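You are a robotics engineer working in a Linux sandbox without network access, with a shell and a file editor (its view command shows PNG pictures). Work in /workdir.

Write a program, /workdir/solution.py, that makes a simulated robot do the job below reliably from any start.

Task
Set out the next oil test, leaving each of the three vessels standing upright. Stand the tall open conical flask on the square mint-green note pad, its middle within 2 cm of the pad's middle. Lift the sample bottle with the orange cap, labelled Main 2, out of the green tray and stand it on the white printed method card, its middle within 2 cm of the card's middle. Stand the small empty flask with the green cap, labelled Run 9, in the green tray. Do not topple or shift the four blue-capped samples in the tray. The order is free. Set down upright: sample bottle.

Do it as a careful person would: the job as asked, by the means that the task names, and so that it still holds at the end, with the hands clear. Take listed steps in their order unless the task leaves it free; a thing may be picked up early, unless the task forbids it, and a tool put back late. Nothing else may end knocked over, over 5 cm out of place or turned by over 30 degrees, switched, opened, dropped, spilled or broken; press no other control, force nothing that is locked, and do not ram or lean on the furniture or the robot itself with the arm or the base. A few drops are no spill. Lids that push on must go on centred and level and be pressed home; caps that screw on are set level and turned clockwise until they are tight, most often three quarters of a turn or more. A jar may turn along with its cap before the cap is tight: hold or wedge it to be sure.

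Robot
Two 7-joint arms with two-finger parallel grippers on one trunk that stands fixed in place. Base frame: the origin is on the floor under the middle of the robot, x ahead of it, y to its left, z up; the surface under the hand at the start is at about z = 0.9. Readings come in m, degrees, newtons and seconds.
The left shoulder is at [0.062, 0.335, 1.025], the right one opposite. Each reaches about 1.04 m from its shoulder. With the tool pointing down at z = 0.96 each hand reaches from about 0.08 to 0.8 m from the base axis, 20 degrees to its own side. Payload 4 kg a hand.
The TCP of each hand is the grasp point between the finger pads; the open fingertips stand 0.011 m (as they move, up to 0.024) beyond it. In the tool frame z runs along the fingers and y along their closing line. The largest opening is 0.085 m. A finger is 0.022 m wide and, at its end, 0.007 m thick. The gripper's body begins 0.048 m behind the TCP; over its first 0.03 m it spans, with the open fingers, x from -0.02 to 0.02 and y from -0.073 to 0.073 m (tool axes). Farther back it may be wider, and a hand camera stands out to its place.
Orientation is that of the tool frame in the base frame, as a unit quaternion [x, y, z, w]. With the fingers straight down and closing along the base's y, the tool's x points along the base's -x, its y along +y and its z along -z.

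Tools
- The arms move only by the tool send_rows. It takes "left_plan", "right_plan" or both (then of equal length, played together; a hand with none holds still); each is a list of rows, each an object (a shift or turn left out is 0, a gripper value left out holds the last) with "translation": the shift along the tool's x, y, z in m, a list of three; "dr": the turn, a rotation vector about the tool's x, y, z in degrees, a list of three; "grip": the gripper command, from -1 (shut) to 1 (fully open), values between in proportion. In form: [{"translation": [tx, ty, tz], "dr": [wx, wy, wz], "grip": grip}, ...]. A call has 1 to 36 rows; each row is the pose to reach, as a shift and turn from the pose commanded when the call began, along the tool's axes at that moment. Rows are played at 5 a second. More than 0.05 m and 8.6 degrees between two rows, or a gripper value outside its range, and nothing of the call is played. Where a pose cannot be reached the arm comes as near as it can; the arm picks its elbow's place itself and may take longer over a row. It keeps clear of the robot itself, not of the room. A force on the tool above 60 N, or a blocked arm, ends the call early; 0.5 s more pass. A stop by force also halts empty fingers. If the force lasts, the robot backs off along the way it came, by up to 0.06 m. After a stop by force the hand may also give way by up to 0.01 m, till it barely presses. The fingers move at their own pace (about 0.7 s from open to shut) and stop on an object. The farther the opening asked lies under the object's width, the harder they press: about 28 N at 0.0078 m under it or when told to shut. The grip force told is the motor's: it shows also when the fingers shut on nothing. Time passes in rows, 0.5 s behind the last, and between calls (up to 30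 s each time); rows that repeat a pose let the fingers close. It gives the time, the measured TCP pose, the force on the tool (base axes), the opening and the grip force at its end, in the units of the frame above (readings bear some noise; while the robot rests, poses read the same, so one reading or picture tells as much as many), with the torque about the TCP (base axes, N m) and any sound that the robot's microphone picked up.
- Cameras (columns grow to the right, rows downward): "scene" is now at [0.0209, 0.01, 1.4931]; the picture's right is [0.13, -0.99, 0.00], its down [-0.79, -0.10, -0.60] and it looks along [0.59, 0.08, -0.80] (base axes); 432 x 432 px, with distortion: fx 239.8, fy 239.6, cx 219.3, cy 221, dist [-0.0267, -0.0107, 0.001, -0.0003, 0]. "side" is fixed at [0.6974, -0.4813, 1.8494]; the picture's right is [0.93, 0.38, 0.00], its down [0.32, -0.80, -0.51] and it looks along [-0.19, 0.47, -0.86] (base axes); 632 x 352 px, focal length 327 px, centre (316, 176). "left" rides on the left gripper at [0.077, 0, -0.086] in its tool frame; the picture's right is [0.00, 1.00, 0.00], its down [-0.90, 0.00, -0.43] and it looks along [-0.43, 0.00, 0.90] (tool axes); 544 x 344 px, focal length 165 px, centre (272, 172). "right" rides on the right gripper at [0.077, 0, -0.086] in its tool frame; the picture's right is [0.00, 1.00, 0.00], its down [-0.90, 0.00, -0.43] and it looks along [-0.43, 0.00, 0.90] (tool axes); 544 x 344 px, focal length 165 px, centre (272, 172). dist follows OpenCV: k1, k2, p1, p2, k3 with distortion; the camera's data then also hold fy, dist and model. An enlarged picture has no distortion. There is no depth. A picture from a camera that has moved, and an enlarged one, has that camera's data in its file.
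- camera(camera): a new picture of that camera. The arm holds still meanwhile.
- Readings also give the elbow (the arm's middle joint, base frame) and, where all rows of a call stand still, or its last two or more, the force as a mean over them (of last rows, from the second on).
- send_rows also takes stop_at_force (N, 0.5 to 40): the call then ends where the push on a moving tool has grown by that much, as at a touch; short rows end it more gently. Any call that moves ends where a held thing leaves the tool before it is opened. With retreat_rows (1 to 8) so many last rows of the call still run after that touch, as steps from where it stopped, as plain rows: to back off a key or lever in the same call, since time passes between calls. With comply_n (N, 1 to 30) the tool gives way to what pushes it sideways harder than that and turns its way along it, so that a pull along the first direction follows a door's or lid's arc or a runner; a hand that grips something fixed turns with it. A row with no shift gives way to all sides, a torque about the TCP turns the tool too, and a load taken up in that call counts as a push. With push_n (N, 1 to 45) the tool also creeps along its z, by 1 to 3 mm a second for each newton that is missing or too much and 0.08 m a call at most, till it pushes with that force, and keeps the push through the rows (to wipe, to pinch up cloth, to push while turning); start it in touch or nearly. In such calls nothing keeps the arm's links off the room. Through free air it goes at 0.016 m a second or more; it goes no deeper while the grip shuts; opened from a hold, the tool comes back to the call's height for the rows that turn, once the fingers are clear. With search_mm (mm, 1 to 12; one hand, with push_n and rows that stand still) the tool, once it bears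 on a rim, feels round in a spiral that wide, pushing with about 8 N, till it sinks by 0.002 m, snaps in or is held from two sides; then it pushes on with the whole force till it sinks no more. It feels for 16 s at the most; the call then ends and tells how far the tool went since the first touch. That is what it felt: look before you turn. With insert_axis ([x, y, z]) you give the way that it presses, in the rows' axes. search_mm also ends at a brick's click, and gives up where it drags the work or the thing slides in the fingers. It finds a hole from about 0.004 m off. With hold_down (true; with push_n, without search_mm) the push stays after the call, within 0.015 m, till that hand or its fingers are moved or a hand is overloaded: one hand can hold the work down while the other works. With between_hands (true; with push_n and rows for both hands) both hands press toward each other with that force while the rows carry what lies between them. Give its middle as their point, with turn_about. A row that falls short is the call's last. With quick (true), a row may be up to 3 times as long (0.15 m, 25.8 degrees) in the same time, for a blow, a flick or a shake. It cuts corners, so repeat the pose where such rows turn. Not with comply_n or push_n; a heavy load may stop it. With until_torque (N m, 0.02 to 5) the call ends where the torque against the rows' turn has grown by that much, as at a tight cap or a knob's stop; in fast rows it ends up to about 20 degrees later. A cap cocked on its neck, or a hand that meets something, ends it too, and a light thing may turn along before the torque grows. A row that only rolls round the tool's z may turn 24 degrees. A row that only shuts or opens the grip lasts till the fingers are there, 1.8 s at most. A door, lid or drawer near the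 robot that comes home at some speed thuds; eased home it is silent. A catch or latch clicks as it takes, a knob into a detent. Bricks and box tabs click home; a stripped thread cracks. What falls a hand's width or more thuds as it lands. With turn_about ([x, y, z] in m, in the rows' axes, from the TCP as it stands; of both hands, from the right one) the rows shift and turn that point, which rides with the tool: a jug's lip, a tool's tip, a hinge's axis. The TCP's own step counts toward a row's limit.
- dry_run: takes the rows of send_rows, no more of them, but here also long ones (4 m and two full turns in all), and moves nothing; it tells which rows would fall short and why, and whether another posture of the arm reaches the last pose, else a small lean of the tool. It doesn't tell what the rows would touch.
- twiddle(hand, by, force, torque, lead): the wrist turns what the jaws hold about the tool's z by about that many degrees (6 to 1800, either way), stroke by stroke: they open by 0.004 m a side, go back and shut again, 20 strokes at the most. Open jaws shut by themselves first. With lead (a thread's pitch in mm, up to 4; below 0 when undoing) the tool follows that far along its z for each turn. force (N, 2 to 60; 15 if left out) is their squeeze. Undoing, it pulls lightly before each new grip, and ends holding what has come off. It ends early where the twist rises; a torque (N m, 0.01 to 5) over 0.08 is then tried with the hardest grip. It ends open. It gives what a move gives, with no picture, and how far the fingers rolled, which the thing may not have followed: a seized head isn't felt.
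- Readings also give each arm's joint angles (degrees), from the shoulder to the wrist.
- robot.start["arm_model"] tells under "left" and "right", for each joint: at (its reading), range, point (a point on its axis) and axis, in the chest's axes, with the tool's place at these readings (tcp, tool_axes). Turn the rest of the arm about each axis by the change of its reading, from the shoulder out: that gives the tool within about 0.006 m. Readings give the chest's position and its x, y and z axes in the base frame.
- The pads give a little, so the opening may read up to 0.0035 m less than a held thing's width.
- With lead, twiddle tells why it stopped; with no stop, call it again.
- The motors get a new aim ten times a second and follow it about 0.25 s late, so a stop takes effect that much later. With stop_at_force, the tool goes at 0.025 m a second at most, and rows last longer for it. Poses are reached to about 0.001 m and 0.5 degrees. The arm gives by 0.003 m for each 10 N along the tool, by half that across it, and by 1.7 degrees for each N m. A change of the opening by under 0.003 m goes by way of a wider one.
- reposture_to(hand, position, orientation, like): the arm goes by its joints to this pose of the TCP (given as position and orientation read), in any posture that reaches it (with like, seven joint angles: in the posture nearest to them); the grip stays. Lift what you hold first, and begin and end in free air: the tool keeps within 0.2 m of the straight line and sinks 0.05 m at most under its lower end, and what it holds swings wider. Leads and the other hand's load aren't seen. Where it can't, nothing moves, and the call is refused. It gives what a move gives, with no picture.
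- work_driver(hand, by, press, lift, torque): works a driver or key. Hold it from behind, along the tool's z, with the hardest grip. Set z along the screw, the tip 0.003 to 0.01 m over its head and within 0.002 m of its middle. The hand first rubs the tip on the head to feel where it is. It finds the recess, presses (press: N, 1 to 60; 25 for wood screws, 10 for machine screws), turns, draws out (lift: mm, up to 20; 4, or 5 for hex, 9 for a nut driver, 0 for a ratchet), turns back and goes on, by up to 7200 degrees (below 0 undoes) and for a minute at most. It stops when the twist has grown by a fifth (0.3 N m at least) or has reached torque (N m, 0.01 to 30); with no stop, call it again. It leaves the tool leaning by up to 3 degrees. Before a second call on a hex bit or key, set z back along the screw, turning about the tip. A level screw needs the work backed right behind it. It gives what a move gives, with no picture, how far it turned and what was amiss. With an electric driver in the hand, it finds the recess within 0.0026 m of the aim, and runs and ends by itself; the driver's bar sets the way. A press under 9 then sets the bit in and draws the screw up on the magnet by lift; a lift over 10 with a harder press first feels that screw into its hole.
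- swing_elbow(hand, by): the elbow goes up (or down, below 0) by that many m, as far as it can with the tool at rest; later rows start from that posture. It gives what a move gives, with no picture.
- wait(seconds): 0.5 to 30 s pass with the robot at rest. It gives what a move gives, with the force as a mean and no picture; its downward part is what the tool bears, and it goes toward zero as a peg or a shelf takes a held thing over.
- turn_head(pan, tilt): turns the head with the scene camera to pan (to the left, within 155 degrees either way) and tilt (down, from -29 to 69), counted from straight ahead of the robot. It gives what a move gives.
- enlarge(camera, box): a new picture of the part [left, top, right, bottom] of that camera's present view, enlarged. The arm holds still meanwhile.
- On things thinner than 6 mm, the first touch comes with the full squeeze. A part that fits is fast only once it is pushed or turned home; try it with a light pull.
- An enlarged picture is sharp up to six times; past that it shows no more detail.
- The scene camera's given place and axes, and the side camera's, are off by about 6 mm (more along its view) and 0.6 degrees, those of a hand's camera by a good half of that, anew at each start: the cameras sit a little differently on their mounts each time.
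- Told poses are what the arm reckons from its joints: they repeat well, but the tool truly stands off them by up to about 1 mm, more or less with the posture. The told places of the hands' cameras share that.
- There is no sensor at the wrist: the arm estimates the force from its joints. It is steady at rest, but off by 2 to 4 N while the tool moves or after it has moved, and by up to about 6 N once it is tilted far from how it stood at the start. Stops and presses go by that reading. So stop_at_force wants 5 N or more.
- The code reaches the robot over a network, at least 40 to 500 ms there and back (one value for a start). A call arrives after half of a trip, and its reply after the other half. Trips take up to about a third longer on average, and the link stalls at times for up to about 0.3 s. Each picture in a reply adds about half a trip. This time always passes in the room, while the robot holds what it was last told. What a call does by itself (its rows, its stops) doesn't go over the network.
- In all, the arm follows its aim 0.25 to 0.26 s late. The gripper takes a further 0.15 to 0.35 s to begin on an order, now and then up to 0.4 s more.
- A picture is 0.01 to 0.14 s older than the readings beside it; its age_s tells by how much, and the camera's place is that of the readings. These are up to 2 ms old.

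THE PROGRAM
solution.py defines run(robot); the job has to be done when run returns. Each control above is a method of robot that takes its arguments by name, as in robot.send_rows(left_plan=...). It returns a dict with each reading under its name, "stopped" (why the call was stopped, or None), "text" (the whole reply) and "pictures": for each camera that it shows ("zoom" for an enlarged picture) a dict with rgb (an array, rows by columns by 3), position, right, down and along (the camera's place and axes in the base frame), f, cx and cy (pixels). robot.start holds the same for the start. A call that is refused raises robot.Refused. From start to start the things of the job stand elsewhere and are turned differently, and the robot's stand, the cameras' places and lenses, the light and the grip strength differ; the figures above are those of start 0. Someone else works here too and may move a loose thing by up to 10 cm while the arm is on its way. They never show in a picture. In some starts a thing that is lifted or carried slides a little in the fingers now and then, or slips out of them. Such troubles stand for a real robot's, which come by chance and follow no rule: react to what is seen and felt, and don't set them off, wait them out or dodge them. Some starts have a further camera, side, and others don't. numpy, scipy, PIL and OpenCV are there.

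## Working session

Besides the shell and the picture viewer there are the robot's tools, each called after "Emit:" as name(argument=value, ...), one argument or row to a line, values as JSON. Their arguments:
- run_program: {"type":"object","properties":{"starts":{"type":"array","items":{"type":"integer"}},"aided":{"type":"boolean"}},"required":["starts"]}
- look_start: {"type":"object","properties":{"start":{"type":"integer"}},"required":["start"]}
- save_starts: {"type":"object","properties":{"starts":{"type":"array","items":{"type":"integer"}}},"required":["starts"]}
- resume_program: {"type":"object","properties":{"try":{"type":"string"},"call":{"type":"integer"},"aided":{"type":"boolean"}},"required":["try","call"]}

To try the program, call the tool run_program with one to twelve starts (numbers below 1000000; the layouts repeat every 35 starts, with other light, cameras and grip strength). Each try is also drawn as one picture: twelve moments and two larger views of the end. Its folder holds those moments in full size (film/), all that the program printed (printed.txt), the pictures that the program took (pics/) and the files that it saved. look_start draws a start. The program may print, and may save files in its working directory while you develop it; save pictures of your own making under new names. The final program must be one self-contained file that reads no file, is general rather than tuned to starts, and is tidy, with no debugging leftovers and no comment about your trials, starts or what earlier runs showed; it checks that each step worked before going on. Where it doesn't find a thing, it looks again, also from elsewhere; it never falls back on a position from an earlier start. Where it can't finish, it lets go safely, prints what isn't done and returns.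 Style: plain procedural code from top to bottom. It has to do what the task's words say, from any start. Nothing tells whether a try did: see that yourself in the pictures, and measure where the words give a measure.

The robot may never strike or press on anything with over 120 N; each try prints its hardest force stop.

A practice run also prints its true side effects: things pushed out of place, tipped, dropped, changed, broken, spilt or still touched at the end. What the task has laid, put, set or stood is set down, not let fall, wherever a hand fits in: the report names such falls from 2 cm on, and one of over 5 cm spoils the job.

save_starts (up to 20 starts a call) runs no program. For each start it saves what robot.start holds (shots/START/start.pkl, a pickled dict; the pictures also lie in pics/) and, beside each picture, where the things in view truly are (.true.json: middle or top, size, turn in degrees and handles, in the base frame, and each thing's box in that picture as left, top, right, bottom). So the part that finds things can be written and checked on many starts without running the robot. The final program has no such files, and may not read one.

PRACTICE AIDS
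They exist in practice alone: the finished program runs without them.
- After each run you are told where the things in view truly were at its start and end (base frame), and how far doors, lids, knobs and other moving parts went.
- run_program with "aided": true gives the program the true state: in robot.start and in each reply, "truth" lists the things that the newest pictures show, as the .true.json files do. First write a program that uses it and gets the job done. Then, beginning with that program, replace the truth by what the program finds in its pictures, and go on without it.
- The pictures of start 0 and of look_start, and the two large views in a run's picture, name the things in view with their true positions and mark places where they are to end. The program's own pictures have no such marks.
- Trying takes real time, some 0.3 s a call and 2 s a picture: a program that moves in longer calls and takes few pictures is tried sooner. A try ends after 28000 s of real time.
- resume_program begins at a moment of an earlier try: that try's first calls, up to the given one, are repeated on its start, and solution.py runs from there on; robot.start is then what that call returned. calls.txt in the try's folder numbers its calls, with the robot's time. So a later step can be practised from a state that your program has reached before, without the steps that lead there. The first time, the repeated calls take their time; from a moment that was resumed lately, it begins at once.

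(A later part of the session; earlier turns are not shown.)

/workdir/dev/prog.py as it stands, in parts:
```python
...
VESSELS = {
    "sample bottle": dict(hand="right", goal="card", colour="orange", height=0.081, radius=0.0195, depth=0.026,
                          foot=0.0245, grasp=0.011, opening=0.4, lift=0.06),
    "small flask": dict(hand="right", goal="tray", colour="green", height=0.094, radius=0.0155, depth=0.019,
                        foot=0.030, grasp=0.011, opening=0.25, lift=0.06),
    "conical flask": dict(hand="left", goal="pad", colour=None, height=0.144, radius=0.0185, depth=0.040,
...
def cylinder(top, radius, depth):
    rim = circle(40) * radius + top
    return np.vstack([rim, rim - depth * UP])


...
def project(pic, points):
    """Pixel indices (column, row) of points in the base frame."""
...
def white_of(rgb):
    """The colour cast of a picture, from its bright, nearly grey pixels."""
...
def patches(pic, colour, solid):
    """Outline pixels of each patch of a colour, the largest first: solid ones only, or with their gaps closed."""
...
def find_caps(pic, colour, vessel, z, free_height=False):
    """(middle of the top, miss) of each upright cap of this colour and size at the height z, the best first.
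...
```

Emit:
run_program(
  starts=[20,21,22,23,24],
)

```text
start 20: the program ran to its end; ended at 143 s after 208 calls; force stops 0; side effects: none; picture: runs/012_start20/film.png
truly, at the start (base frame, m): conical flask middle [0.275, 0.108, 0.972], turned 115.0 degrees; mint note pad middle [0.331, -0.076, 0.904], turned -70.0 degrees; sample bottle middle [0.812, -0.246, 0.942], turned -135.0 degrees; method card middle [0.636, -0.214, 0.9], turned -93.0 degrees; sample flask middle [0.33, -0.2, 0.945], turned -90.0 degrees; green tray top [0.805, -0.169, 0.903], turned -90.0 degrees; sample flask middle [0.778, -0.095, 0.949], turned -132.0 degrees; sample flask middle [0.843, -0.187, 0.949], turned -128.0 degrees; sample bottle middle [0.76, -0.164, 0.942], turned -128.0 degrees; sample bottle middle [0.742, -0.215, 0.942], turned -140.0 degrees; mantle heat switch middle [0.538, 0.176, 0.964], turned to -0.0 degrees (shut 0.0, open 24.0); screw cap middle [0.33, -0.2, 0.985], turned -90.0 degrees; stirrer dial middle [0.531, 0.231, 0.965], turned to 0.0 degrees (shut 0.0, open 270.0); boiling flask middle [0.676, 0.187, 1.081], turned -90.0 degrees; white blanking plug middle [0.557, -0.073, 0.911], turned -90.0 degrees; blue shop towel middle [0.52, -0.093, 0.9], its own corners [[0.448, 0.04, 0.902], [0.456, -0.23, 0.9], [0.591, -0.226, 0.9], [0.583, 0.044, 0.9]], 100% lying open
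truly, at the end (base frame, m): conical flask middle [0.333, -0.074, 0.98], turned 107.0 degrees; mint note pad middle [0.331, -0.076, 0.904], turned -70.0 degrees; sample bottle middle [0.636, -0.212, 0.939], turned -130.0 degrees; method card middle [0.637, -0.213, 0.9], turned -92.0 degrees; sample flask middle [0.859, -0.114, 0.949], turned -151.0 degrees; green tray top [0.805, -0.169, 0.903], turned -90.0 degrees; sample flask middle [0.778, -0.095, 0.949], turned -132.0 degrees; sample flask middle [0.843, -0.187, 0.949], turned -128.0 degrees; sample bottle middle [0.76, -0.164, 0.942], turned -128.0 degrees; sample bottle middle [0.742, -0.215, 0.942], turned -140.0 degrees; stirrer dial middle [0.531, 0.231, 0.965], turned to 0.0 degrees (shut 0.0, open 270.0); cork ring middle [0.55, -0.45, 0.915], turned -90.0 degrees; black joint clamp middle [0.63, 0.41, 1.133], turned to 0.0 degrees (shut 0.0, open 100.0); big flange clamp middle [0.663, 0.262, 1.243], turned to -0.0 degrees (shut 0.0, open 60.0); steel elbow middle [0.676, 0.22, 1.216], turned -90.0 degrees; lab beaker middle [0.63, -0.67, 0.947], turned -60.0 degrees
truly, parts that move: mantle heat switch turns from 0 (shut) to 24 (open) degrees: -0 at the start, -0 to -0 on the way, -0 at the end; stirrer dial turns from 0 (shut) to 270 (open) degrees: 0 at the start, 0 to 0 on the way, 0 at the end; big flange clamp turns from 0 (shut) to 60 (open) degrees: -0 at the start, -0 to -0 on the way, -0 at the end; black joint clamp turns from 0 (shut) to 100 (open) degrees: 0 at the start, 0 to 0 on the way, 0 at the end; joint clamp lock screw turns from 0 (shut) to 180 (open) degrees: 0 at the start, 0 to 0 on the way, 0 at the end
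All three vessels are set out.

start 21: the program ran to its end; ended at 149 s after 191 calls; force stops 0; side effects: none; picture: runs/012_start21/film.png
truly, at the start (base frame, m): conical flask middle [0.439, 0.186, 0.972], turned -100.0 degrees; mint note pad middle [0.359, 0.026, 0.904], turned 34.0 degrees; sample bottle middle [0.862, -0.146, 0.942], turned -135.0 degrees; method card middle [0.686, -0.114, 0.9], turned -93.0 degrees; sample flask middle [0.38, -0.1, 0.945], turned -90.0 degrees; green tray top [0.855, -0.069, 0.903], turned -90.0 degrees; sample flask middle [0.829, 0.005, 0.949], turned -132.0 degrees; sample flask middle [0.893, -0.087, 0.949], turned -128.0 degrees; sample bottle middle [0.81, -0.064, 0.942], turned -128.0 degrees; sample bottle middle [0.792, -0.115, 0.942], turned -140.0 degrees; screw cap middle [0.38, -0.1, 0.985], turned -90.0 degrees; cork ring middle [0.6, -0.35, 0.915], turned -90.0 degrees; blue shop towel middle [0.57, 0.007, 0.9], its own corners [[0.499, 0.14, 0.902], [0.506, -0.13, 0.9], [0.641, -0.126, 0.9], [0.633, 0.144, 0.9]], 100% lying open; steel hose barb middle [0.595, 0.001, 0.914], turned -90.0 degrees; centring ring middle [0.623, -0.016, 0.905], turned -90.0 degrees; white blanking plug middle [0.607, 0.027, 0.911], turned -90.0 degrees
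truly, at the end (base frame, m): conical flask middle [0.361, 0.026, 0.98], turned -125.0 degrees; mint note pad middle [0.359, 0.026, 0.904], turned 34.0 degrees; sample bottle middle [0.687, -0.112, 0.939], turned -129.0 degrees; method card middle [0.686, -0.114, 0.9], turned -93.0 degrees; sample flask middle [0.911, -0.015, 0.949], turned -146.0 degrees; green tray top [0.855, -0.069, 0.903], turned -90.0 degrees; sample flask middle [0.829, 0.005, 0.949], turned -132.0 degrees; sample flask middle [0.893, -0.087, 0.949], turned -128.0 degrees; sample bottle middle [0.81, -0.064, 0.942], turned -128.0 degrees; sample bottle middle [0.792, -0.115, 0.942], turned -140.0 degrees; stirrer dial middle [0.581, 0.331, 0.965], turned to 0.0 degrees (shut 0.0, open 270.0); mantle heat switch middle [0.588, 0.276, 0.964], turned to -0.0 degrees (shut 0.0, open 24.0); lab beaker middle [0.68, -0.57, 0.947], turned -60.0 degrees; cork ring middle [0.6, -0.35, 0.915], turned -90.0 degrees; big flange clamp middle [0.713, 0.362, 1.243], turned to -0.0 degrees (shut 0.0, open 60.0); steel elbow middle [0.726, 0.32, 1.216], turned -90.0 degrees
truly, parts that move: stirrer dial turns from 0 (shut) to 270 (open) degrees: 0 at the start, 0 to 0 on the way, 0 at the end; mantle heat switch turns from 0 (shut) to 24 (open) degrees: -0 at the start, -0 to -0 on the way, -0 at the end; big flange clamp turns from 0 (shut) to 60 (open) degrees: -0 at the start, -0 to -0 on the way, -0 at the end
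All three vessels are set out.

start 22: the program ran to its end; ended at 211 s after 251 calls; force stops 0; side effects: none; picture: runs/012_start22/film.png
truly, at the start (base frame, m): conical flask middle [0.416, 0.267, 0.972], turned 81.0 degrees; mint note pad middle [0.309, -0.095, 0.904], turned 155.0 degrees; sample bottle middle [0.812, -0.246, 0.942], turned -135.0 degrees; method card middle [0.636, -0.214, 0.9], turned -93.0 degrees; sample flask middle [0.33, -0.2, 0.945], turned -90.0 degrees; green tray top [0.805, -0.169, 0.903], turned -90.0 degrees; sample flask middle [0.778, -0.095, 0.949], turned -132.0 degrees; sample flask middle [0.843, -0.187, 0.949], turned -128.0 degrees; sample bottle middle [0.76, -0.164, 0.942], turned -128.0 degrees; sample bottle middle [0.742, -0.215, 0.942], turned -140.0 degrees; screw cap middle [0.33, -0.2, 0.985], turned -90.0 degrees; mantle heat switch middle [0.538, 0.176, 0.964], turned to -0.0 degrees (shut 0.0, open 24.0); stirrer dial middle [0.531, 0.231, 0.965], turned to 0.0 degrees (shut 0.0, open 270.0); steel elbow middle [0.676, 0.22, 1.216], turned -90.0 degrees; boiling flask middle [0.676, 0.187, 1.081], turned -90.0 degrees; big flange clamp middle [0.663, 0.262, 1.243], turned to -0.0 degrees (shut 0.0, open 60.0)
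truly, at the end (base frame, m): conical flask middle [0.309, -0.093, 0.98], turned -65.0 degrees; mint note pad middle [0.309, -0.095, 0.904], turned 155.0 degrees; sample bottle middle [0.638, -0.214, 0.939], turned -130.0 degrees; method card middle [0.637, -0.213, 0.9], turned -92.0 degrees; sample flask middle [0.861, -0.117, 0.949], turned -151.0 degrees; green tray top [0.805, -0.169, 0.903], turned -90.0 degrees; sample flask middle [0.778, -0.095, 0.949], turned -132.0 degrees; sample flask middle [0.843, -0.187, 0.949], turned -128.0 degrees; sample bottle middle [0.76, -0.164, 0.942], turned -128.0 degrees; sample bottle middle [0.742, -0.215, 0.942], turned -140.0 degrees; stirrer dial middle [0.531, 0.231, 0.965], turned to 0.0 degrees (shut 0.0, open 270.0); joint clamp lock screw middle [0.622, 0.387, 1.134], turned to 0.0 degrees (shut 0.0, open 180.0); cork ring middle [0.55, -0.45, 0.915], turned -90.0 degrees; black joint clamp middle [0.63, 0.41, 1.133], turned to 0.0 degrees (shut 0.0, open 100.0); mantle heat switch middle [0.538, 0.176, 0.964], turned to -0.0 degrees (shut 0.0, open 24.0); big flange clamp middle [0.663, 0.262, 1.243], turned to -0.0 degrees (shut 0.0, open 60.0)
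truly, parts that move: mantle heat switch turns from 0 (shut) to 24 (open) degrees: -0 at the start, -0 to -0 on the way, -0 at the end; stirrer dial turns from 0 (shut) to 270 (open) degrees: 0 at the start, 0 to 0 on the way, 0 at the end; big flange clamp turns from 0 (shut) to 60 (open) degrees: -0 at the start, -0 to -0 on the way, -0 at the end; black joint clamp turns from 0 (shut) to 100 (open) degrees: 0 at the start, 0 to 0 on the way, 0 at the end; joint clamp lock screw turns from 0 (shut) to 180 (open) degrees: 0 at the start, 0 to 0 on the way, 0 at the end
conical flask: it slid in the fingers
All three vessels are set out.

start 23: the program ran to its end; ended at 197 s after 188 calls; force stops 0; side effects: none; picture: runs/012_start23/film.png
truly, at the start (base frame, m): conical flask middle [0.33, 0.302, 0.972], turned 170.0 degrees; mint note pad middle [0.355, -0.038, 0.904], turned -12.0 degrees; sample bottle middle [0.812, -0.246, 0.942], turned -135.0 degrees; method card middle [0.636, -0.214, 0.9], turned -93.0 degrees; sample flask middle [0.33, -0.2, 0.945], turned -90.0 degrees; sample flask middle [0.778, -0.095, 0.949], turned -132.0 degrees; sample flask middle [0.843, -0.187, 0.949], turned -128.0 degrees; sample bottle middle [0.76, -0.164, 0.942], turned -128.0 degrees; sample bottle middle [0.742, -0.215, 0.942], turned -140.0 degrees; screw cap middle [0.33, -0.2, 0.985], turned -90.0 degrees; mantle heat switch middle [0.538, 0.176, 0.964], turned to -0.0 degrees (shut 0.0, open 24.0); stirrer dial middle [0.531, 0.231, 0.965], turned to 0.0 degrees (shut 0.0, open 270.0); steel elbow middle [0.676, 0.22, 1.216], turned -90.0 degrees; boiling flask middle [0.676, 0.187, 1.081], turned -90.0 degrees; big flange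 clamp middle [0.663, 0.262, 1.243], turned to -0.0 degrees (shut 0.0, open 60.0); blue shop towel middle [0.52, -0.093, 0.9], its own corners [[0.448, 0.04, 0.902], [0.456, -0.23, 0.9], [0.591, -0.226, 0.9], [0.583, 0.044, 0.9]], 100% lying open
truly, at the end (base frame, m): conical flask middle [0.356, -0.038, 0.98], turned 126.0 degrees; mint note pad middle [0.355, -0.038, 0.904], turned -12.0 degrees; sample bottle middle [0.636, -0.213, 0.939], turned -130.0 degrees; method card middle [0.636, -0.214, 0.9], turned -93.0 degrees; sample flask middle [0.855, -0.113, 0.949], turned -152.0 degrees; sample flask middle [0.778, -0.095, 0.949], turned -132.0 degrees; sample flask middle [0.843, -0.187, 0.949], turned -128.0 degrees; sample bottle middle [0.76, -0.164, 0.942], turned -128.0 degrees; sample bottle middle [0.742, -0.215, 0.942], turned -140.0 degrees; stirrer dial middle [0.531, 0.231, 0.965], turned to 0.0 degrees (shut 0.0, open 270.0); joint clamp lock screw middle [0.622, 0.387, 1.134], turned to 0.0 degrees (shut 0.0, open 180.0); cork ring middle [0.55, -0.45, 0.915], turned -90.0 degrees; black joint clamp middle [0.63, 0.41, 1.133], turned to 0.0 degrees (shut 0.0, open 100.0); mantle heat switch middle [0.538, 0.176, 0.964], turned to -0.0 degrees (shut 0.0, open 24.0); big flange clamp middle [0.663, 0.262, 1.243], turned to -0.0 degrees (shut 0.0, open 60.0); steel elbow middle [0.676, 0.22, 1.216], turned -90.0 degrees
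truly, parts that move: mantle heat switch turns from 0 (shut) to 24 (open) degrees: -0 at the start, -0 to -0 on the way, -0 at the end; stirrer dial turns from 0 (shut) to 270 (open) degrees: 0 at the start, 0 to 0 on the way, 0 at the end; big flange clamp turns from 0 (shut) to 60 (open) degrees: -0 at the start, -0 to -0 on the way, -0 at the end; black joint clamp turns from 0 (shut) to 100 (open) degrees: 0 at the start, 0 to 0 on the way, 0 at the end; joint clamp lock screw turns from 0 (shut) to 180 (open) degrees: 0 at the start, 0 to 0 on the way, 0 at the end
All three vessels are set out.

start 24: the program ran to its end; ended at 219 s after 188 calls; force stops 0; side effects: none; picture: runs/012_start24/film.png
truly, at the start (base frame, m): conical flask middle [0.378, 0.184, 0.972], turned -30.0 degrees; mint note pad middle [0.295, -0.038, 0.904], turned -83.0 degrees; sample bottle middle [0.812, -0.246, 0.942], turned -135.0 degrees; method card middle [0.636, -0.213, 0.9], turned -93.0 degrees; sample flask middle [0.33, -0.2, 0.945], turned -90.0 degrees; sample flask middle [0.778, -0.095, 0.949], turned -132.0 degrees; sample flask middle [0.843, -0.187, 0.949], turned -128.0 degrees; sample bottle middle [0.76, -0.164, 0.942], turned -128.0 degrees; sample bottle middle [0.742, -0.215, 0.942], turned -140.0 degrees; screw cap middle [0.33, -0.2, 0.985], turned -90.0 degrees; mantle heat switch middle [0.538, 0.177, 0.964], turned to -0.0 degrees (shut 0.0, open 24.0); stirrer dial middle [0.531, 0.232, 0.965], turned to 0.0 degrees (shut 0.0, open 270.0); steel elbow middle [0.676, 0.22, 1.216], turned -90.0 degrees; blue shop towel middle [0.52, -0.093, 0.9], its own corners [[0.448, 0.04, 0.902], [0.456, -0.23, 0.9], [0.591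, -0.226, 0.9], [0.583, 0.044, 0.9]], 100% lying open; steel hose barb middle [0.545, -0.099, 0.914], turned -90.0 degrees; boiling flask middle [0.676, 0.188, 1.081], turned -90.0 degrees
truly, at the end (base frame, m): conical flask middle [0.299, -0.037, 0.98], turned -63.0 degrees; mint note pad middle [0.295, -0.038, 0.904], turned -83.0 degrees; sample bottle middle [0.639, -0.213, 0.939], turned -130.0 degrees; method card middle [0.637, -0.213, 0.9], turned -92.0 degrees; sample flask middle [0.855, -0.115, 0.949], turned -151.0 degrees; sample flask middle [0.779, -0.094, 0.949], turned -132.0 degrees; sample flask middle [0.844, -0.186, 0.949], turned -128.0 degrees; sample bottle middle [0.761, -0.163, 0.942], turned -128.0 degrees; sample bottle middle [0.743, -0.214, 0.942], turned -140.0 degrees; stirrer dial middle [0.531, 0.232, 0.965], turned to 0.0 degrees (shut 0.0, open 270.0); joint clamp lock screw middle [0.622, 0.388, 1.134], turned to 0.0 degrees (shut 0.0, open 180.0); cork ring middle [0.55, -0.45, 0.915], turned -90.0 degrees; black joint clamp middle [0.63, 0.41, 1.133], turned to 0.0 degrees (shut 0.0, open 100.0); mantle heat switch middle [0.538, 0.177, 0.964], turned to -0.0 degrees (shut 0.0, open 24.0); big flange clamp middle [0.663, 0.262, 1.243], turned to -0.0 degrees (shut 0.0, open 60.0); steel elbow middle [0.676, 0.22, 1.216], turned -90.0 degrees
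truly, parts that move: mantle heat switch turns from 0 (shut) to 24 (open) degrees: -0 at the start, -0 to -0 on the way, -0 at the end; stirrer dial turns from 0 (shut) to 270 (open) degrees: 0 at the start, 0 to 0 on the way, 0 at the end; black joint clamp turns from 0 (shut) to 100 (open) degrees: 0 at the start, 0 to 0 on the way, 0 at the end; big flange clamp turns from 0 (shut) to 60 (open) degrees: -0 at the start, -0 to -0 on the way, -0 at the end; joint clamp lock screw turns from 0 (shut) to 180 (open) degrees: 0 at the start, 0 to 0 on the way, 0 at the end
All three vessels are set out.
```

View /workdir/runs/012_start24/film.png

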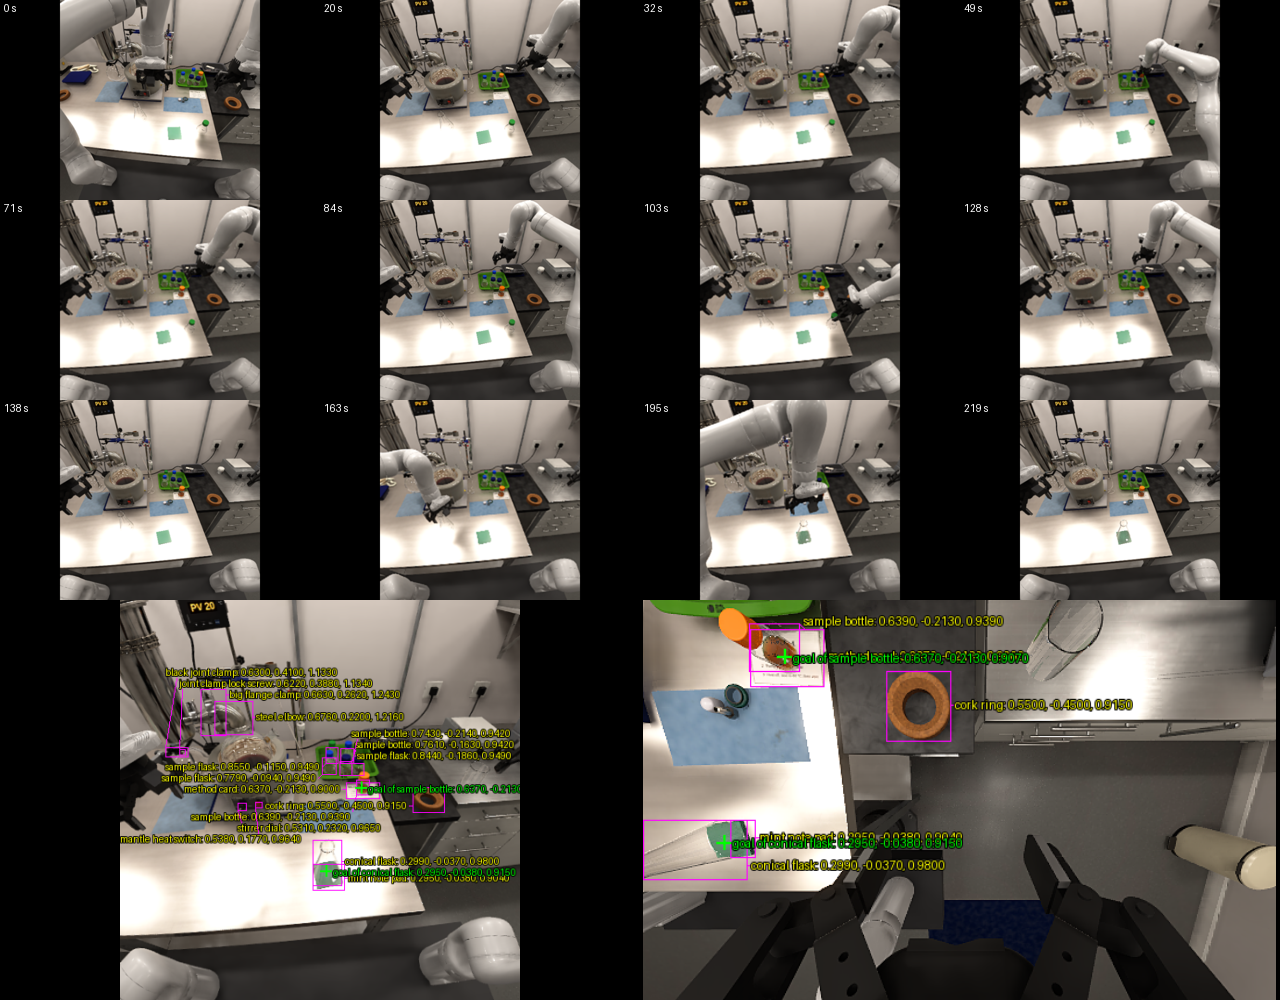

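Emit:
run_program(
  starts=[25,26,27,28,29],
)

```text
start 25: the program ran to its end; ended at 157 s after 188 calls; force stops 0; side effects: none; picture: runs/013_start25/film.png
truly, at the start (base frame, m): conical flask middle [0.3, 0.246, 0.972], turned 13.0 degrees; mint note pad middle [0.352, -0.075, 0.904], turned -38.0 degrees; sample bottle middle [0.812, -0.246, 0.942], turned -135.0 degrees; method card middle [0.636, -0.213, 0.9], turned -93.0 degrees; sample flask middle [0.33, -0.2, 0.945], turned -90.0 degrees; sample flask middle [0.778, -0.095, 0.949], turned -132.0 degrees; sample flask middle [0.843, -0.187, 0.949], turned -128.0 degrees; sample bottle middle [0.76, -0.164, 0.942], turned -128.0 degrees; sample bottle middle [0.742, -0.215, 0.942], turned -140.0 degrees; screw cap middle [0.33, -0.2, 0.985], turned -90.0 degrees; steel elbow middle [0.676, 0.22, 1.216], turned -90.0 degrees; mantle heat switch middle [0.538, 0.177, 0.964], turned to -0.0 degrees (shut 0.0, open 24.0); boiling flask middle [0.676, 0.188, 1.081], turned -90.0 degrees; big flange clamp middle [0.663, 0.262, 1.243], turned to -0.0 degrees (shut 0.0, open 60.0); stirrer dial middle [0.531, 0.232, 0.965], turned to 0.0 degrees (shut 0.0, open 270.0); white blanking plug middle [0.557, -0.072, 0.911], turned -90.0 degrees
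truly, at the end (base frame, m): conical flask middle [0.354, -0.073, 0.98], turned -21.0 degrees; mint note pad middle [0.352, -0.075, 0.904], turned -38.0 degrees; sample bottle middle [0.639, -0.214, 0.939], turned -129.0 degrees; method card middle [0.636, -0.214, 0.9], turned -93.0 degrees; sample flask middle [0.861, -0.113, 0.949], turned -152.0 degrees; sample flask middle [0.778, -0.094, 0.949], turned -132.0 degrees; sample flask middle [0.844, -0.186, 0.949], turned -128.0 degrees; sample bottle middle [0.76, -0.163, 0.942], turned -128.0 degrees; sample bottle middle [0.742, -0.214, 0.942], turned -140.0 degrees; joint clamp lock screw middle [0.622, 0.388, 1.134], turned to 0.0 degrees (shut 0.0, open 180.0); stirrer dial middle [0.531, 0.232, 0.965], turned to 0.0 degrees (shut 0.0, open 270.0); cork ring middle [0.55, -0.45, 0.915], turned -90.0 degrees; black joint clamp middle [0.63, 0.41, 1.133], turned to 0.0 degrees (shut 0.0, open 100.0); mantle heat switch middle [0.538, 0.177, 0.964], turned to -0.0 degrees (shut 0.0, open 24.0); big flange clamp middle [0.663, 0.262, 1.243], turned to -0.0 degrees (shut 0.0, open 60.0); steel elbow middle [0.676, 0.22, 1.216], turned -90.0 degrees
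truly, parts that move: mantle heat switch turns from 0 (shut) to 24 (open) degrees: -0 at the start, -0 to -0 on the way, -0 at the end; big flange clamp turns from 0 (shut) to 60 (open) degrees: -0 at the start, -0 to -0 on the way, -0 at the end; stirrer dial turns from 0 (shut) to 270 (open) degrees: 0 at the start, 0 to 0 on the way, 0 at the end; joint clamp lock screw turns from 0 (shut) to 180 (open) degrees: 0 at the start, 0 to 0 on the way, 0 at the end; black joint clamp turns from 0 (shut) to 100 (open) degrees: 0 at the start, 0 to 0 on the way, 0 at the end
All three vessels are set out.

start 26: the program ran to its end; ended at 248 s after 221 calls; force stops 0; side effects: none; picture: runs/013_start26/film.png
truly, at the start (base frame, m): conical flask middle [0.322, 0.16, 0.972], turned 79.0 degrees; mint note pad middle [0.448, -0.083, 0.904], turned 180.0 degrees; sample bottle middle [0.862, -0.296, 0.942], turned -135.0 degrees; method card middle [0.686, -0.264, 0.9], turned -93.0 degrees; sample flask middle [0.38, -0.25, 0.945], turned -90.0 degrees; green tray top [0.855, -0.219, 0.903], turned -90.0 degrees; sample flask middle [0.828, -0.145, 0.949], turned -132.0 degrees; sample flask middle [0.893, -0.237, 0.949], turned -128.0 degrees; sample bottle middle [0.81, -0.214, 0.942], turned -128.0 degrees; sample bottle middle [0.792, -0.265, 0.942], turned -140.0 degrees; screw cap middle [0.38, -0.25, 0.985], turned -90.0 degrees; mantle heat switch middle [0.588, 0.126, 0.964], turned to -0.0 degrees (shut 0.0, open 24.0); stirrer dial middle [0.581, 0.181, 0.965], turned to 0.0 degrees (shut 0.0, open 270.0); cork ring middle [0.6, -0.5, 0.915], turned -90.0 degrees; blue shop towel middle [0.569, -0.143, 0.9], its own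 corners [[0.498, -0.01, 0.902], [0.506, -0.28, 0.9], [0.641, -0.276, 0.9], [0.633, -0.006, 0.9]], 100% lying open; steel hose barb middle [0.595, -0.149, 0.914], turned -90.0 degrees
truly, at the end (base frame, m): conical flask middle [0.449, -0.08, 0.98], turned 67.0 degrees; mint note pad middle [0.447, -0.084, 0.904], turned 180.0 degrees; sample bottle middle [0.686, -0.262, 0.939], turned -137.0 degrees; method card middle [0.686, -0.263, 0.9], turned -92.0 degrees; sample flask middle [0.908, -0.168, 0.949], turned -144.0 degrees; green tray top [0.855, -0.219, 0.903], turned -90.0 degrees; sample flask middle [0.828, -0.145, 0.949], turned -132.0 degrees; sample flask middle [0.893, -0.237, 0.949], turned -128.0 degrees; sample bottle middle [0.81, -0.214, 0.942], turned -128.0 degrees; sample bottle middle [0.792, -0.265, 0.942], turned -140.0 degrees; cork ring middle [0.6, -0.5, 0.915], turned -90.0 degrees; stirrer dial middle [0.581, 0.181, 0.965], turned to 0.0 degrees (shut 0.0, open 270.0); black joint clamp middle [0.68, 0.36, 1.133], turned to 0.0 degrees (shut 0.0, open 100.0); mantle heat switch middle [0.588, 0.126, 0.964], turned to -0.0 degrees (shut 0.0, open 24.0); big flange clamp middle [0.713, 0.212, 1.243], turned to -0.0 degrees (shut 0.0, open 60.0); receiving flask middle [0.717, 0.357, 1.059], turned -90.0 degrees
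truly, parts that move: mantle heat switch turns from 0 (shut) to 24 (open) degrees: -0 at the start, -0 to -0 on the way, -0 at the end; stirrer dial turns from 0 (shut) to 270 (open) degrees: 0 at the start, 0 to 0 on the way, 0 at the end; black joint clamp turns from 0 (shut) to 100 (open) degrees: 0 at the start, 0 to 0 on the way, 0 at the end; big flange clamp turns from 0 (shut) to 60 (open) degrees: -0 at the start, -0 to -0 on the way, -0 at the end; joint clamp lock screw turns from 0 (shut) to 180 (open) degrees: 0 at the start, 0 to 0 on the way, 0 at the end
sample bottle: it slipped out of the fingers
All three vessels are set out.

start 27: the program ran to its end; ended at 359 s after 549 calls; force stops 0; side effects: none; picture: runs/013_start27/film.png
truly, at the start (base frame, m): conical flask middle [0.366, 0.022, 0.972], turned 118.0 degrees; mint note pad middle [0.269, -0.11, 0.904], turned 17.0 degrees; sample bottle middle [0.812, -0.246, 0.942], turned -135.0 degrees; method card middle [0.636, -0.214, 0.9], turned -93.0 degrees; sample flask middle [0.33, -0.2, 0.945], turned -90.0 degrees; green tray top [0.805, -0.169, 0.903], turned -90.0 degrees; sample flask middle [0.778, -0.095, 0.949], turned -132.0 degrees; sample flask middle [0.843, -0.187, 0.949], turned -128.0 degrees; sample bottle middle [0.76, -0.164, 0.942], turned -128.0 degrees; sample bottle middle [0.742, -0.215, 0.942], turned -140.0 degrees; screw cap middle [0.33, -0.2, 0.985], turned -90.0 degrees; cork ring middle [0.55, -0.45, 0.915], turned -90.0 degrees; mantle heat switch middle [0.538, 0.176, 0.964], turned to -0.0 degrees (shut 0.0, open 24.0); steel elbow middle [0.676, 0.22, 1.216], turned -90.0 degrees; blue shop towel middle [0.52, -0.093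, 0.9], its own corners [[0.448, 0.04, 0.902], [0.456, -0.23, 0.9], [0.591, -0.226, 0.9], [0.583, 0.044, 0.9]], 100% lying open; steel hose barb middle [0.545, -0.099, 0.914], turned -90.0 degrees
truly, at the end (base frame, m): conical flask middle [0.269, -0.11, 0.98], turned 100.0 degrees; mint note pad middle [0.269, -0.11, 0.904], turned 17.0 degrees; sample bottle middle [0.639, -0.213, 0.939], turned -130.0 degrees; method card middle [0.636, -0.213, 0.9], turned -92.0 degrees; sample flask middle [0.804, -0.24, 0.949], turned -128.0 degrees; green tray top [0.805, -0.169, 0.903], turned -90.0 degrees; sample flask middle [0.778, -0.095, 0.949], turned -132.0 degrees; sample flask middle [0.843, -0.187, 0.949], turned -128.0 degrees; sample bottle middle [0.76, -0.164, 0.942], turned -128.0 degrees; sample bottle middle [0.742, -0.215, 0.942], turned -140.0 degrees; stirrer dial middle [0.531, 0.231, 0.965], turned to 0.0 degrees (shut 0.0, open 270.0); cork ring middle [0.55, -0.45, 0.915], turned -90.0 degrees; black joint clamp middle [0.63, 0.41, 1.133], turned to 0.0 degrees (shut 0.0, open 100.0); big flange clamp middle [0.663, 0.262, 1.243], turned to -0.0 degrees (shut 0.0, open 60.0); steel elbow middle [0.676, 0.22, 1.216], turned -90.0 degrees; lab beaker middle [0.63, -0.67, 0.947], turned -60.0 degrees
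truly, parts that move: mantle heat switch turns from 0 (shut) to 24 (open) degrees: -0 at the start, -0 to -0 on the way, -0 at the end; stirrer dial turns from 0 (shut) to 270 (open) degrees: 0 at the start, 0 to 0 on the way, 0 at the end; joint clamp lock screw turns from 0 (shut) to 180 (open) degrees: 0 at the start, 0 to 0 on the way, 0 at the end; black joint clamp turns from 0 (shut) to 100 (open) degrees: 0 at the start, 0 to 0 on the way, 0 at the end; big flange clamp turns from 0 (shut) to 60 (open) degrees: -0 at the start, -0 to -0 on the way, -0 at the end
sample bottle: it does not stay in one place
sample bottle: it does not stay in one place
sample bottle: it does not stay in one place
All three vessels are set out.

start 28: the program ran to its end; ended at 166 s after 204 calls; force stops 0; side effects: none; picture: runs/013_start28/film.png
truly, at the start (base frame, m): conical flask middle [0.376, 0.098, 0.972], turned 138.0 degrees; mint note pad middle [0.354, -0.027, 0.904], turned -106.0 degrees; sample bottle middle [0.812, -0.246, 0.942], turned -135.0 degrees; method card middle [0.636, -0.213, 0.9], turned -93.0 degrees; sample flask middle [0.33, -0.2, 0.945], turned -90.0 degrees; green tray top [0.805, -0.169, 0.903], turned -90.0 degrees; sample flask middle [0.778, -0.095, 0.949], turned -132.0 degrees; sample flask middle [0.843, -0.187, 0.949], turned -128.0 degrees; sample bottle middle [0.76, -0.164, 0.942], turned -128.0 degrees; sample bottle middle [0.742, -0.215, 0.942], turned -140.0 degrees; mantle heat switch middle [0.538, 0.177, 0.964], turned to -0.0 degrees (shut 0.0, open 24.0); screw cap middle [0.33, -0.2, 0.985], turned -90.0 degrees; stirrer dial middle [0.531, 0.232, 0.965], turned to 0.0 degrees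 (shut 0.0, open 270.0); boiling flask middle [0.676, 0.188, 1.081], turned -90.0 degrees; steel elbow middle [0.676, 0.22, 1.216], turned -90.0 degrees; white blanking plug middle [0.557, -0.072, 0.911], turned -90.0 degrees
truly, at the end (base frame, m): conical flask middle [0.354, -0.026, 0.98], turned 124.0 degrees; mint note pad middle [0.354, -0.027, 0.904], turned -106.0 degrees; sample bottle middle [0.638, -0.213, 0.939], turned -129.0 degrees; method card middle [0.637, -0.213, 0.9], turned -92.0 degrees; sample flask middle [0.859, -0.112, 0.949], turned -151.0 degrees; green tray top [0.806, -0.169, 0.903], turned -90.0 degrees; sample flask middle [0.779, -0.094, 0.949], turned -132.0 degrees; sample flask middle [0.844, -0.186, 0.949], turned -128.0 degrees; sample bottle middle [0.76, -0.163, 0.942], turned -128.0 degrees; sample bottle middle [0.742, -0.214, 0.942], turned -140.0 degrees; stirrer dial middle [0.531, 0.232, 0.965], turned to 0.0 degrees (shut 0.0, open 270.0); joint clamp lock screw middle [0.622, 0.388, 1.134], turned to 0.0 degrees (shut 0.0, open 180.0); cork ring middle [0.55, -0.45, 0.915], turned -90.0 degrees; black joint clamp middle [0.63, 0.41, 1.133], turned to 0.0 degrees (shut 0.0, open 100.0); mantle heat switch middle [0.538, 0.177, 0.964], turned to -0.0 degrees (shut 0.0, open 24.0); big flange clamp middle [0.663, 0.262, 1.243], turned to -0.0 degrees (shut 0.0, open 60.0)
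truly, parts that move: mantle heat switch turns from 0 (shut) to 24 (open) degrees: -0 at the start, -0 to -0 on the way, -0 at the end; stirrer dial turns from 0 (shut) to 270 (open) degrees: 0 at the start, 0 to 0 on the way, 0 at the end; big flange clamp turns from 0 (shut) to 60 (open) degrees: -0 at the start, -0 to -0 on the way, -0 at the end; joint clamp lock screw turns from 0 (shut) to 180 (open) degrees: 0 at the start, 0 to 0 on the way, 0 at the end; black joint clamp turns from 0 (shut) to 100 (open) degrees: 0 at the start, 0 to 0 on the way, 0 at the end
All three vessels are set out.

start 29: the program ran to its end; ended at 200 s after 188 calls; force stops 0; side effects: none; picture: runs/013_start29/film.png
truly, at the start (base frame, m): conical flask middle [0.27, 0.175, 0.972], turned -59.0 degrees; mint note pad middle [0.282, 0.056, 0.904], turned -172.0 degrees; sample bottle middle [0.812, -0.296, 0.942], turned -135.0 degrees; method card middle [0.636, -0.264, 0.9], turned -93.0 degrees; sample flask middle [0.33, -0.25, 0.945], turned -90.0 degrees; green tray top [0.805, -0.219, 0.903], turned -90.0 degrees; sample flask middle [0.778, -0.145, 0.949], turned -132.0 degrees; sample flask middle [0.843, -0.237, 0.949], turned -128.0 degrees; sample bottle middle [0.76, -0.214, 0.942], turned -128.0 degrees; sample bottle middle [0.742, -0.265, 0.942], turned -140.0 degrees; screw cap middle [0.33, -0.25, 0.985], turned -90.0 degrees; mantle heat switch middle [0.538, 0.126, 0.964], turned to -0.0 degrees (shut 0.0, open 24.0); stirrer dial middle [0.531, 0.181, 0.965], turned to 0.0 degrees (shut 0.0, open 270.0); steel elbow middle [0.676, 0.17, 1.216], turned -90.0 degrees; big flange clamp middle [0.663, 0.212, 1.243], turned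 to -0.0 degrees (shut 0.0, open 60.0); blue shop towel middle [0.519, -0.143, 0.9], its own corners [[0.448, -0.01, 0.902], [0.456, -0.28, 0.9], [0.591, -0.276, 0.9], [0.583, -0.006, 0.9]], 100% lying open
truly, at the end (base frame, m): conical flask middle [0.284, 0.057, 0.98], turned -74.0 degrees; mint note pad middle [0.282, 0.056, 0.904], turned -172.0 degrees; sample bottle middle [0.637, -0.263, 0.939], turned -130.0 degrees; method card middle [0.636, -0.263, 0.9], turned -92.0 degrees; sample flask middle [0.86, -0.164, 0.949], turned -146.0 degrees; green tray top [0.805, -0.219, 0.903], turned -90.0 degrees; sample flask middle [0.778, -0.145, 0.949], turned -132.0 degrees; sample flask middle [0.843, -0.237, 0.949], turned -128.0 degrees; sample bottle middle [0.76, -0.214, 0.942], turned -128.0 degrees; sample bottle middle [0.742, -0.265, 0.942], turned -140.0 degrees; joint clamp lock screw middle [0.622, 0.337, 1.134], turned to 0.0 degrees (shut 0.0, open 180.0); cork ring middle [0.55, -0.5, 0.915], turned -90.0 degrees; black joint clamp middle [0.63, 0.36, 1.133], turned to 0.0 degrees (shut 0.0, open 100.0); stirrer dial middle [0.531, 0.181, 0.965], turned to 0.0 degrees (shut 0.0, open 270.0); big flange clamp middle [0.663, 0.212, 1.243], turned to -0.0 degrees (shut 0.0, open 60.0); mantle heat switch middle [0.538, 0.126, 0.964], turned to -0.0 degrees (shut 0.0, open 24.0)
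truly, parts that move: mantle heat switch turns from 0 (shut) to 24 (open) degrees: -0 at the start, -0 to -0 on the way, -0 at the end; stirrer dial turns from 0 (shut) to 270 (open) degrees: 0 at the start, 0 to 0 on the way, 0 at the end; big flange clamp turns from 0 (shut) to 60 (open) degrees: -0 at the start, -0 to -0 on the way, -0 at the end; black joint clamp turns from 0 (shut) to 100 (open) degrees: 0 at the start, 0 to 0 on the way, 0 at the end; joint clamp lock screw turns from 0 (shut) to 180 (open) degrees: 0 at the start, 0 to 0 on the way, 0 at the end
All three vessels are set out.
```

```bash
cd /workdir/runs/013_start27; cat printed.txt; sed -n 1,90p calls.txt | cut -c1-150; ls pics | wc -l; ls pics | head -80 | tr '\n' ' '
```

```text
sample bottle: it does not stay in one place
sample bottle: it does not stay in one place
sample bottle: it does not stay in one place
All three vessels are set out.
1 1.2 s send_rows
2 7.5 s reposture_to
3 8.7 s send_rows
4 17.9 s reposture_to
5 19.1 s turn_head
6 19.2 s camera
7 19.4 s enlarge
8 19.6 s camera
9 19.8 s enlarge
10 21.7 s send_rows
11 21.8 s camera
12 22.0 s enlarge
13 22.2 s camera
14 22.4 s enlarge
15 22.6 s camera
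16 22.7 s enlarge
17 24.7 s send_rows
18 24.8 s camera
19 25.0 s enlarge
20 25.6 s camera
21 25.8 s enlarge
22 26.5 s camera
23 26.6 s enlarge
24 29.9 s send_rows
25 30.0 s camera
26 30.1 s enlarge
27 32.2 s send_rows
28 32.3 s camera
29 32.4 s enlarge
30 33.3 s send_rows
31 33.4 s camera
32 33.6 s enlarge
33 36.1 s send_rows
34 36.2 s camera
35 36.4 s enlarge
36 38.4 s send_rows
37 38.5 s camera
38 38.7 s enlarge
39 38.9 s camera
40 39.0 s enlarge
41 39.9 s send_rows
42 40.0 s camera
43 40.2 s enlarge
44 41.6 s send_rows
45 41.8 s camera
46 41.9 s enlarge
47 42.8 s send_rows
48 42.9 s camera
49 43.1 s enlarge
50 45.6 s send_rows
51 45.7 s camera
52 45.9 s enlarge
53 47.8 s send_rows
54 47.9 s camera
55 48.0 s enlarge
56 48.2 s camera
57 48.5 s enlarge
58 49.4 s send_rows
59 49.5 s camera
60 49.8 s enlarge
61 51.1 s send_rows
62 51.2 s camera
63 51.4 s enlarge
64 52.4 s send_rows
65 52.5 s camera
66 52.7 s enlarge
67 55.1 s send_rows
68 55.2 s camera
69 55.4 s enlarge
70 57.4 s send_rows
71 57.5 s camera
72 57.7 s enlarge
73 57.9 s camera
74 58.1 s enlarge
75 58.9 s send_rows
76 59.0 s camera
77 59.2 s enlarge
78 60.6 s send_rows
79 60.7 s camera
80 60.9 s enlarge
81 61.8 s send_rows
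82 61.9 s camera
83 62.0 s enlarge
84 64.5 s send_rows
85 64.6 s camera
86 64.8 s enlarge
87 66.7 s send_rows
88 66.8 s camera
89 67.0 s enlarge
90 67.2 s camera
792
000_left.json 000_left.png 000_right.json 000_right.png 000_scene.json 000_scene.png 000_side.json 000_side.png 008_scene.json 008_scene.png 009_zoom.json 009_zoom.png 010_scene.json 010_scene.png 011_zoom.json 011_zoom.png 013_right.json 013_right.png 014_zoom.json 014_zoom.png 015_right.json 015_right.png 016_zoom.json 016_zoom.png 017_right.json 017_right.png 018_zoom.json 018_zoom.png 021_right.json 021_right.png 022_zoom.json 022_zoom.png 023_right.json 023_right.png 024_zoom.json 024_zoom.png 025_right.json 025_right.png 026_zoom.json 026_zoom.png 029_right.json 029_right.png 030_zoom.json 030_zoom.png 032_right.json 032_right.png 033_zoom.json 033_zoom.png 035_right.json 035_right.png 036_zoom.json 036_zoom.png 039_right.json 039_right.png 040_zoom.json 040_zoom.png 042_right.json 042_right.png 043_zoom.json 043_zoom.png 044_right.json 044_right.png 045_zoom.json 045_zoom.png 047_right.json 047_right.png 048_zoom.json 048_zoom.png 051_right.json 051_right.png 052_zoom.json 052_zoom.png 054_right.json 054_right.png 055_zoom.json 055_zoom.png 057_right.json 057_right.png 058_zoom.json 058_zoom.png 
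```

View /workdir/runs/013_start27/film.png

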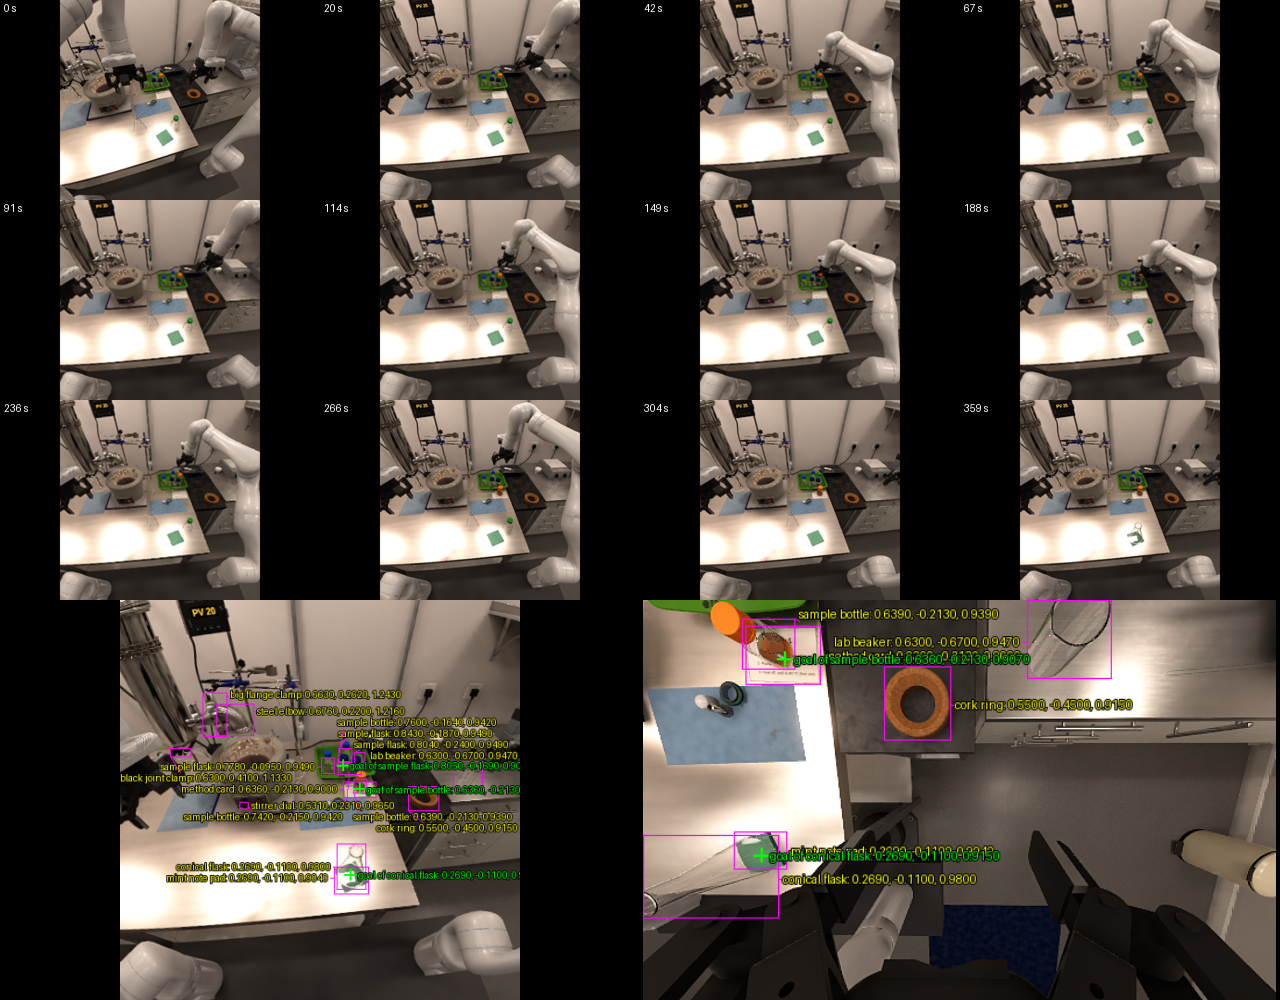

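```bash
cd /workdir/dev; ls; cat > /tmp/s27.py <<'E'
import sys,json,glob,os,numpy as np,cv2
sys.path.insert(0,'/workdir/dev')
import prog as P
from PIL import Image
d='/workdir/runs/013_start27/pics/'
def load(n):
    j=json.load(open(d+n+'.json'));
    p={k:(np.array(v) if isinstance(v,list) else v) for k,v in j.items()}
    p['rgb']=np.array(Image.open(d+n+'.png').convert('RGB'));return p
print(json.load(open(d+'036_zoom.json')))
names=sorted(os.path.basename(f)[:-4] for f in glob.glob(d+'*.png'))
ims=[]
V=P.VESSELS['sample bottle']
for i,n in enumerate(names):
    if 'zoom' in n and 28<int(n[:3])<60:
        w=load(names[i-1]);p=load(n);p['white']=P.white_of(w['rgb'])
        r=P.find_caps(p,'orange',V,P.TRAY_FLOOR+V['height'])
        print(n,p['position'].round(3),[(t.round(4),round(m,4)) for t,m in r])
        im=p['rgb'].copy()
        for o in P.patches(p,'orange',True): cv2.polylines(im,[o],True,(0,0,255),1)
        for o in P.patches(p,'orange',False): cv2.polylines(im,[o],True,(255,0,255),1)
        h=cv2.convexHull(np.int32(P.project(p,P.cylinder(np.array([0.812,-0.246,0.984]),.0195,.02))))
        cv2.polylines(im,[h],True,(255,255,255),1)
        im=cv2.resize(im,(400,400));cv2.putText(im,n,(5,20),0,.6,(255,255,255),2);ims.append(im)
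while len(ims)%4: ims.append(ims[0]*0)
Image.fromarray(np.vstack([np.hstack(ims[i:i+4]) for i in range(0,len(ims),4)])).save('/tmp/s27.png')
E
python /tmp/s27.py
```

```text
__pycache__
aided1.py
aided2.py
c1.py
c2.py
cardset.pkl
common.py
final_v1.py
holds.py
k2.py
kin.py
lib0.py
mk.sh
old_caps.py
p_act.py
p_const.py
p_see.py
prog.py
rep.py
spy.py
t1.py
t10.py
t11.py
t12.py
t2.py
t3.py
t4.py
t5.py
t6.py
t7.py
t8.py
t9.py
tc.py
tc2.py
tc3.py
tp.py
trace.py
ts.py
v1.py
v2.py
x_deep.py
{'position': [0.8443, -0.2406, 1.1376], 'right': [0.1167, -0.9932, 0.001], 'down': [-0.9932, -0.1167, 0.0084], 'along': [-0.0083, -0.0019, -1.0], 'f': 490.0, 'cx': 286.8, 'cy': 71.2, 'age_s': 0.093}
030_zoom [ 0.821 -0.249  1.202] [(array([ 0.8153, -0.243 ,  0.984 ]), np.float64(0.0024))]
033_zoom [ 0.844 -0.24   1.137] [(array([ 0.8103, -0.2411,  0.984 ]), np.float64(0.0026))]
036_zoom [ 0.844 -0.241  1.138] [(array([ 0.8102, -0.2413,  0.984 ]), np.float64(0.0026))]
040_zoom [ 0.844 -0.241  1.093] []
043_zoom [ 0.815 -0.244  1.202] [(array([ 0.8168, -0.2416,  0.984 ]), np.float64(0.0029))]
045_zoom [ 0.815 -0.244  1.202] [(array([ 0.8159, -0.2425,  0.984 ]), np.float64(0.002))]
048_zoom [ 0.815 -0.243  1.201] [(array([ 0.8141, -0.2429,  0.984 ]), np.float64(0.0023))]
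052_zoom [ 0.843 -0.24   1.138] [(array([ 0.8104, -0.2408,  0.984 ]), np.float64(0.0031))]
055_zoom [ 0.844 -0.24   1.138] [(array([ 0.8102, -0.2408,  0.984 ]), np.float64(0.0026))]
058_zoom [ 0.842 -0.24   1.092] []
```

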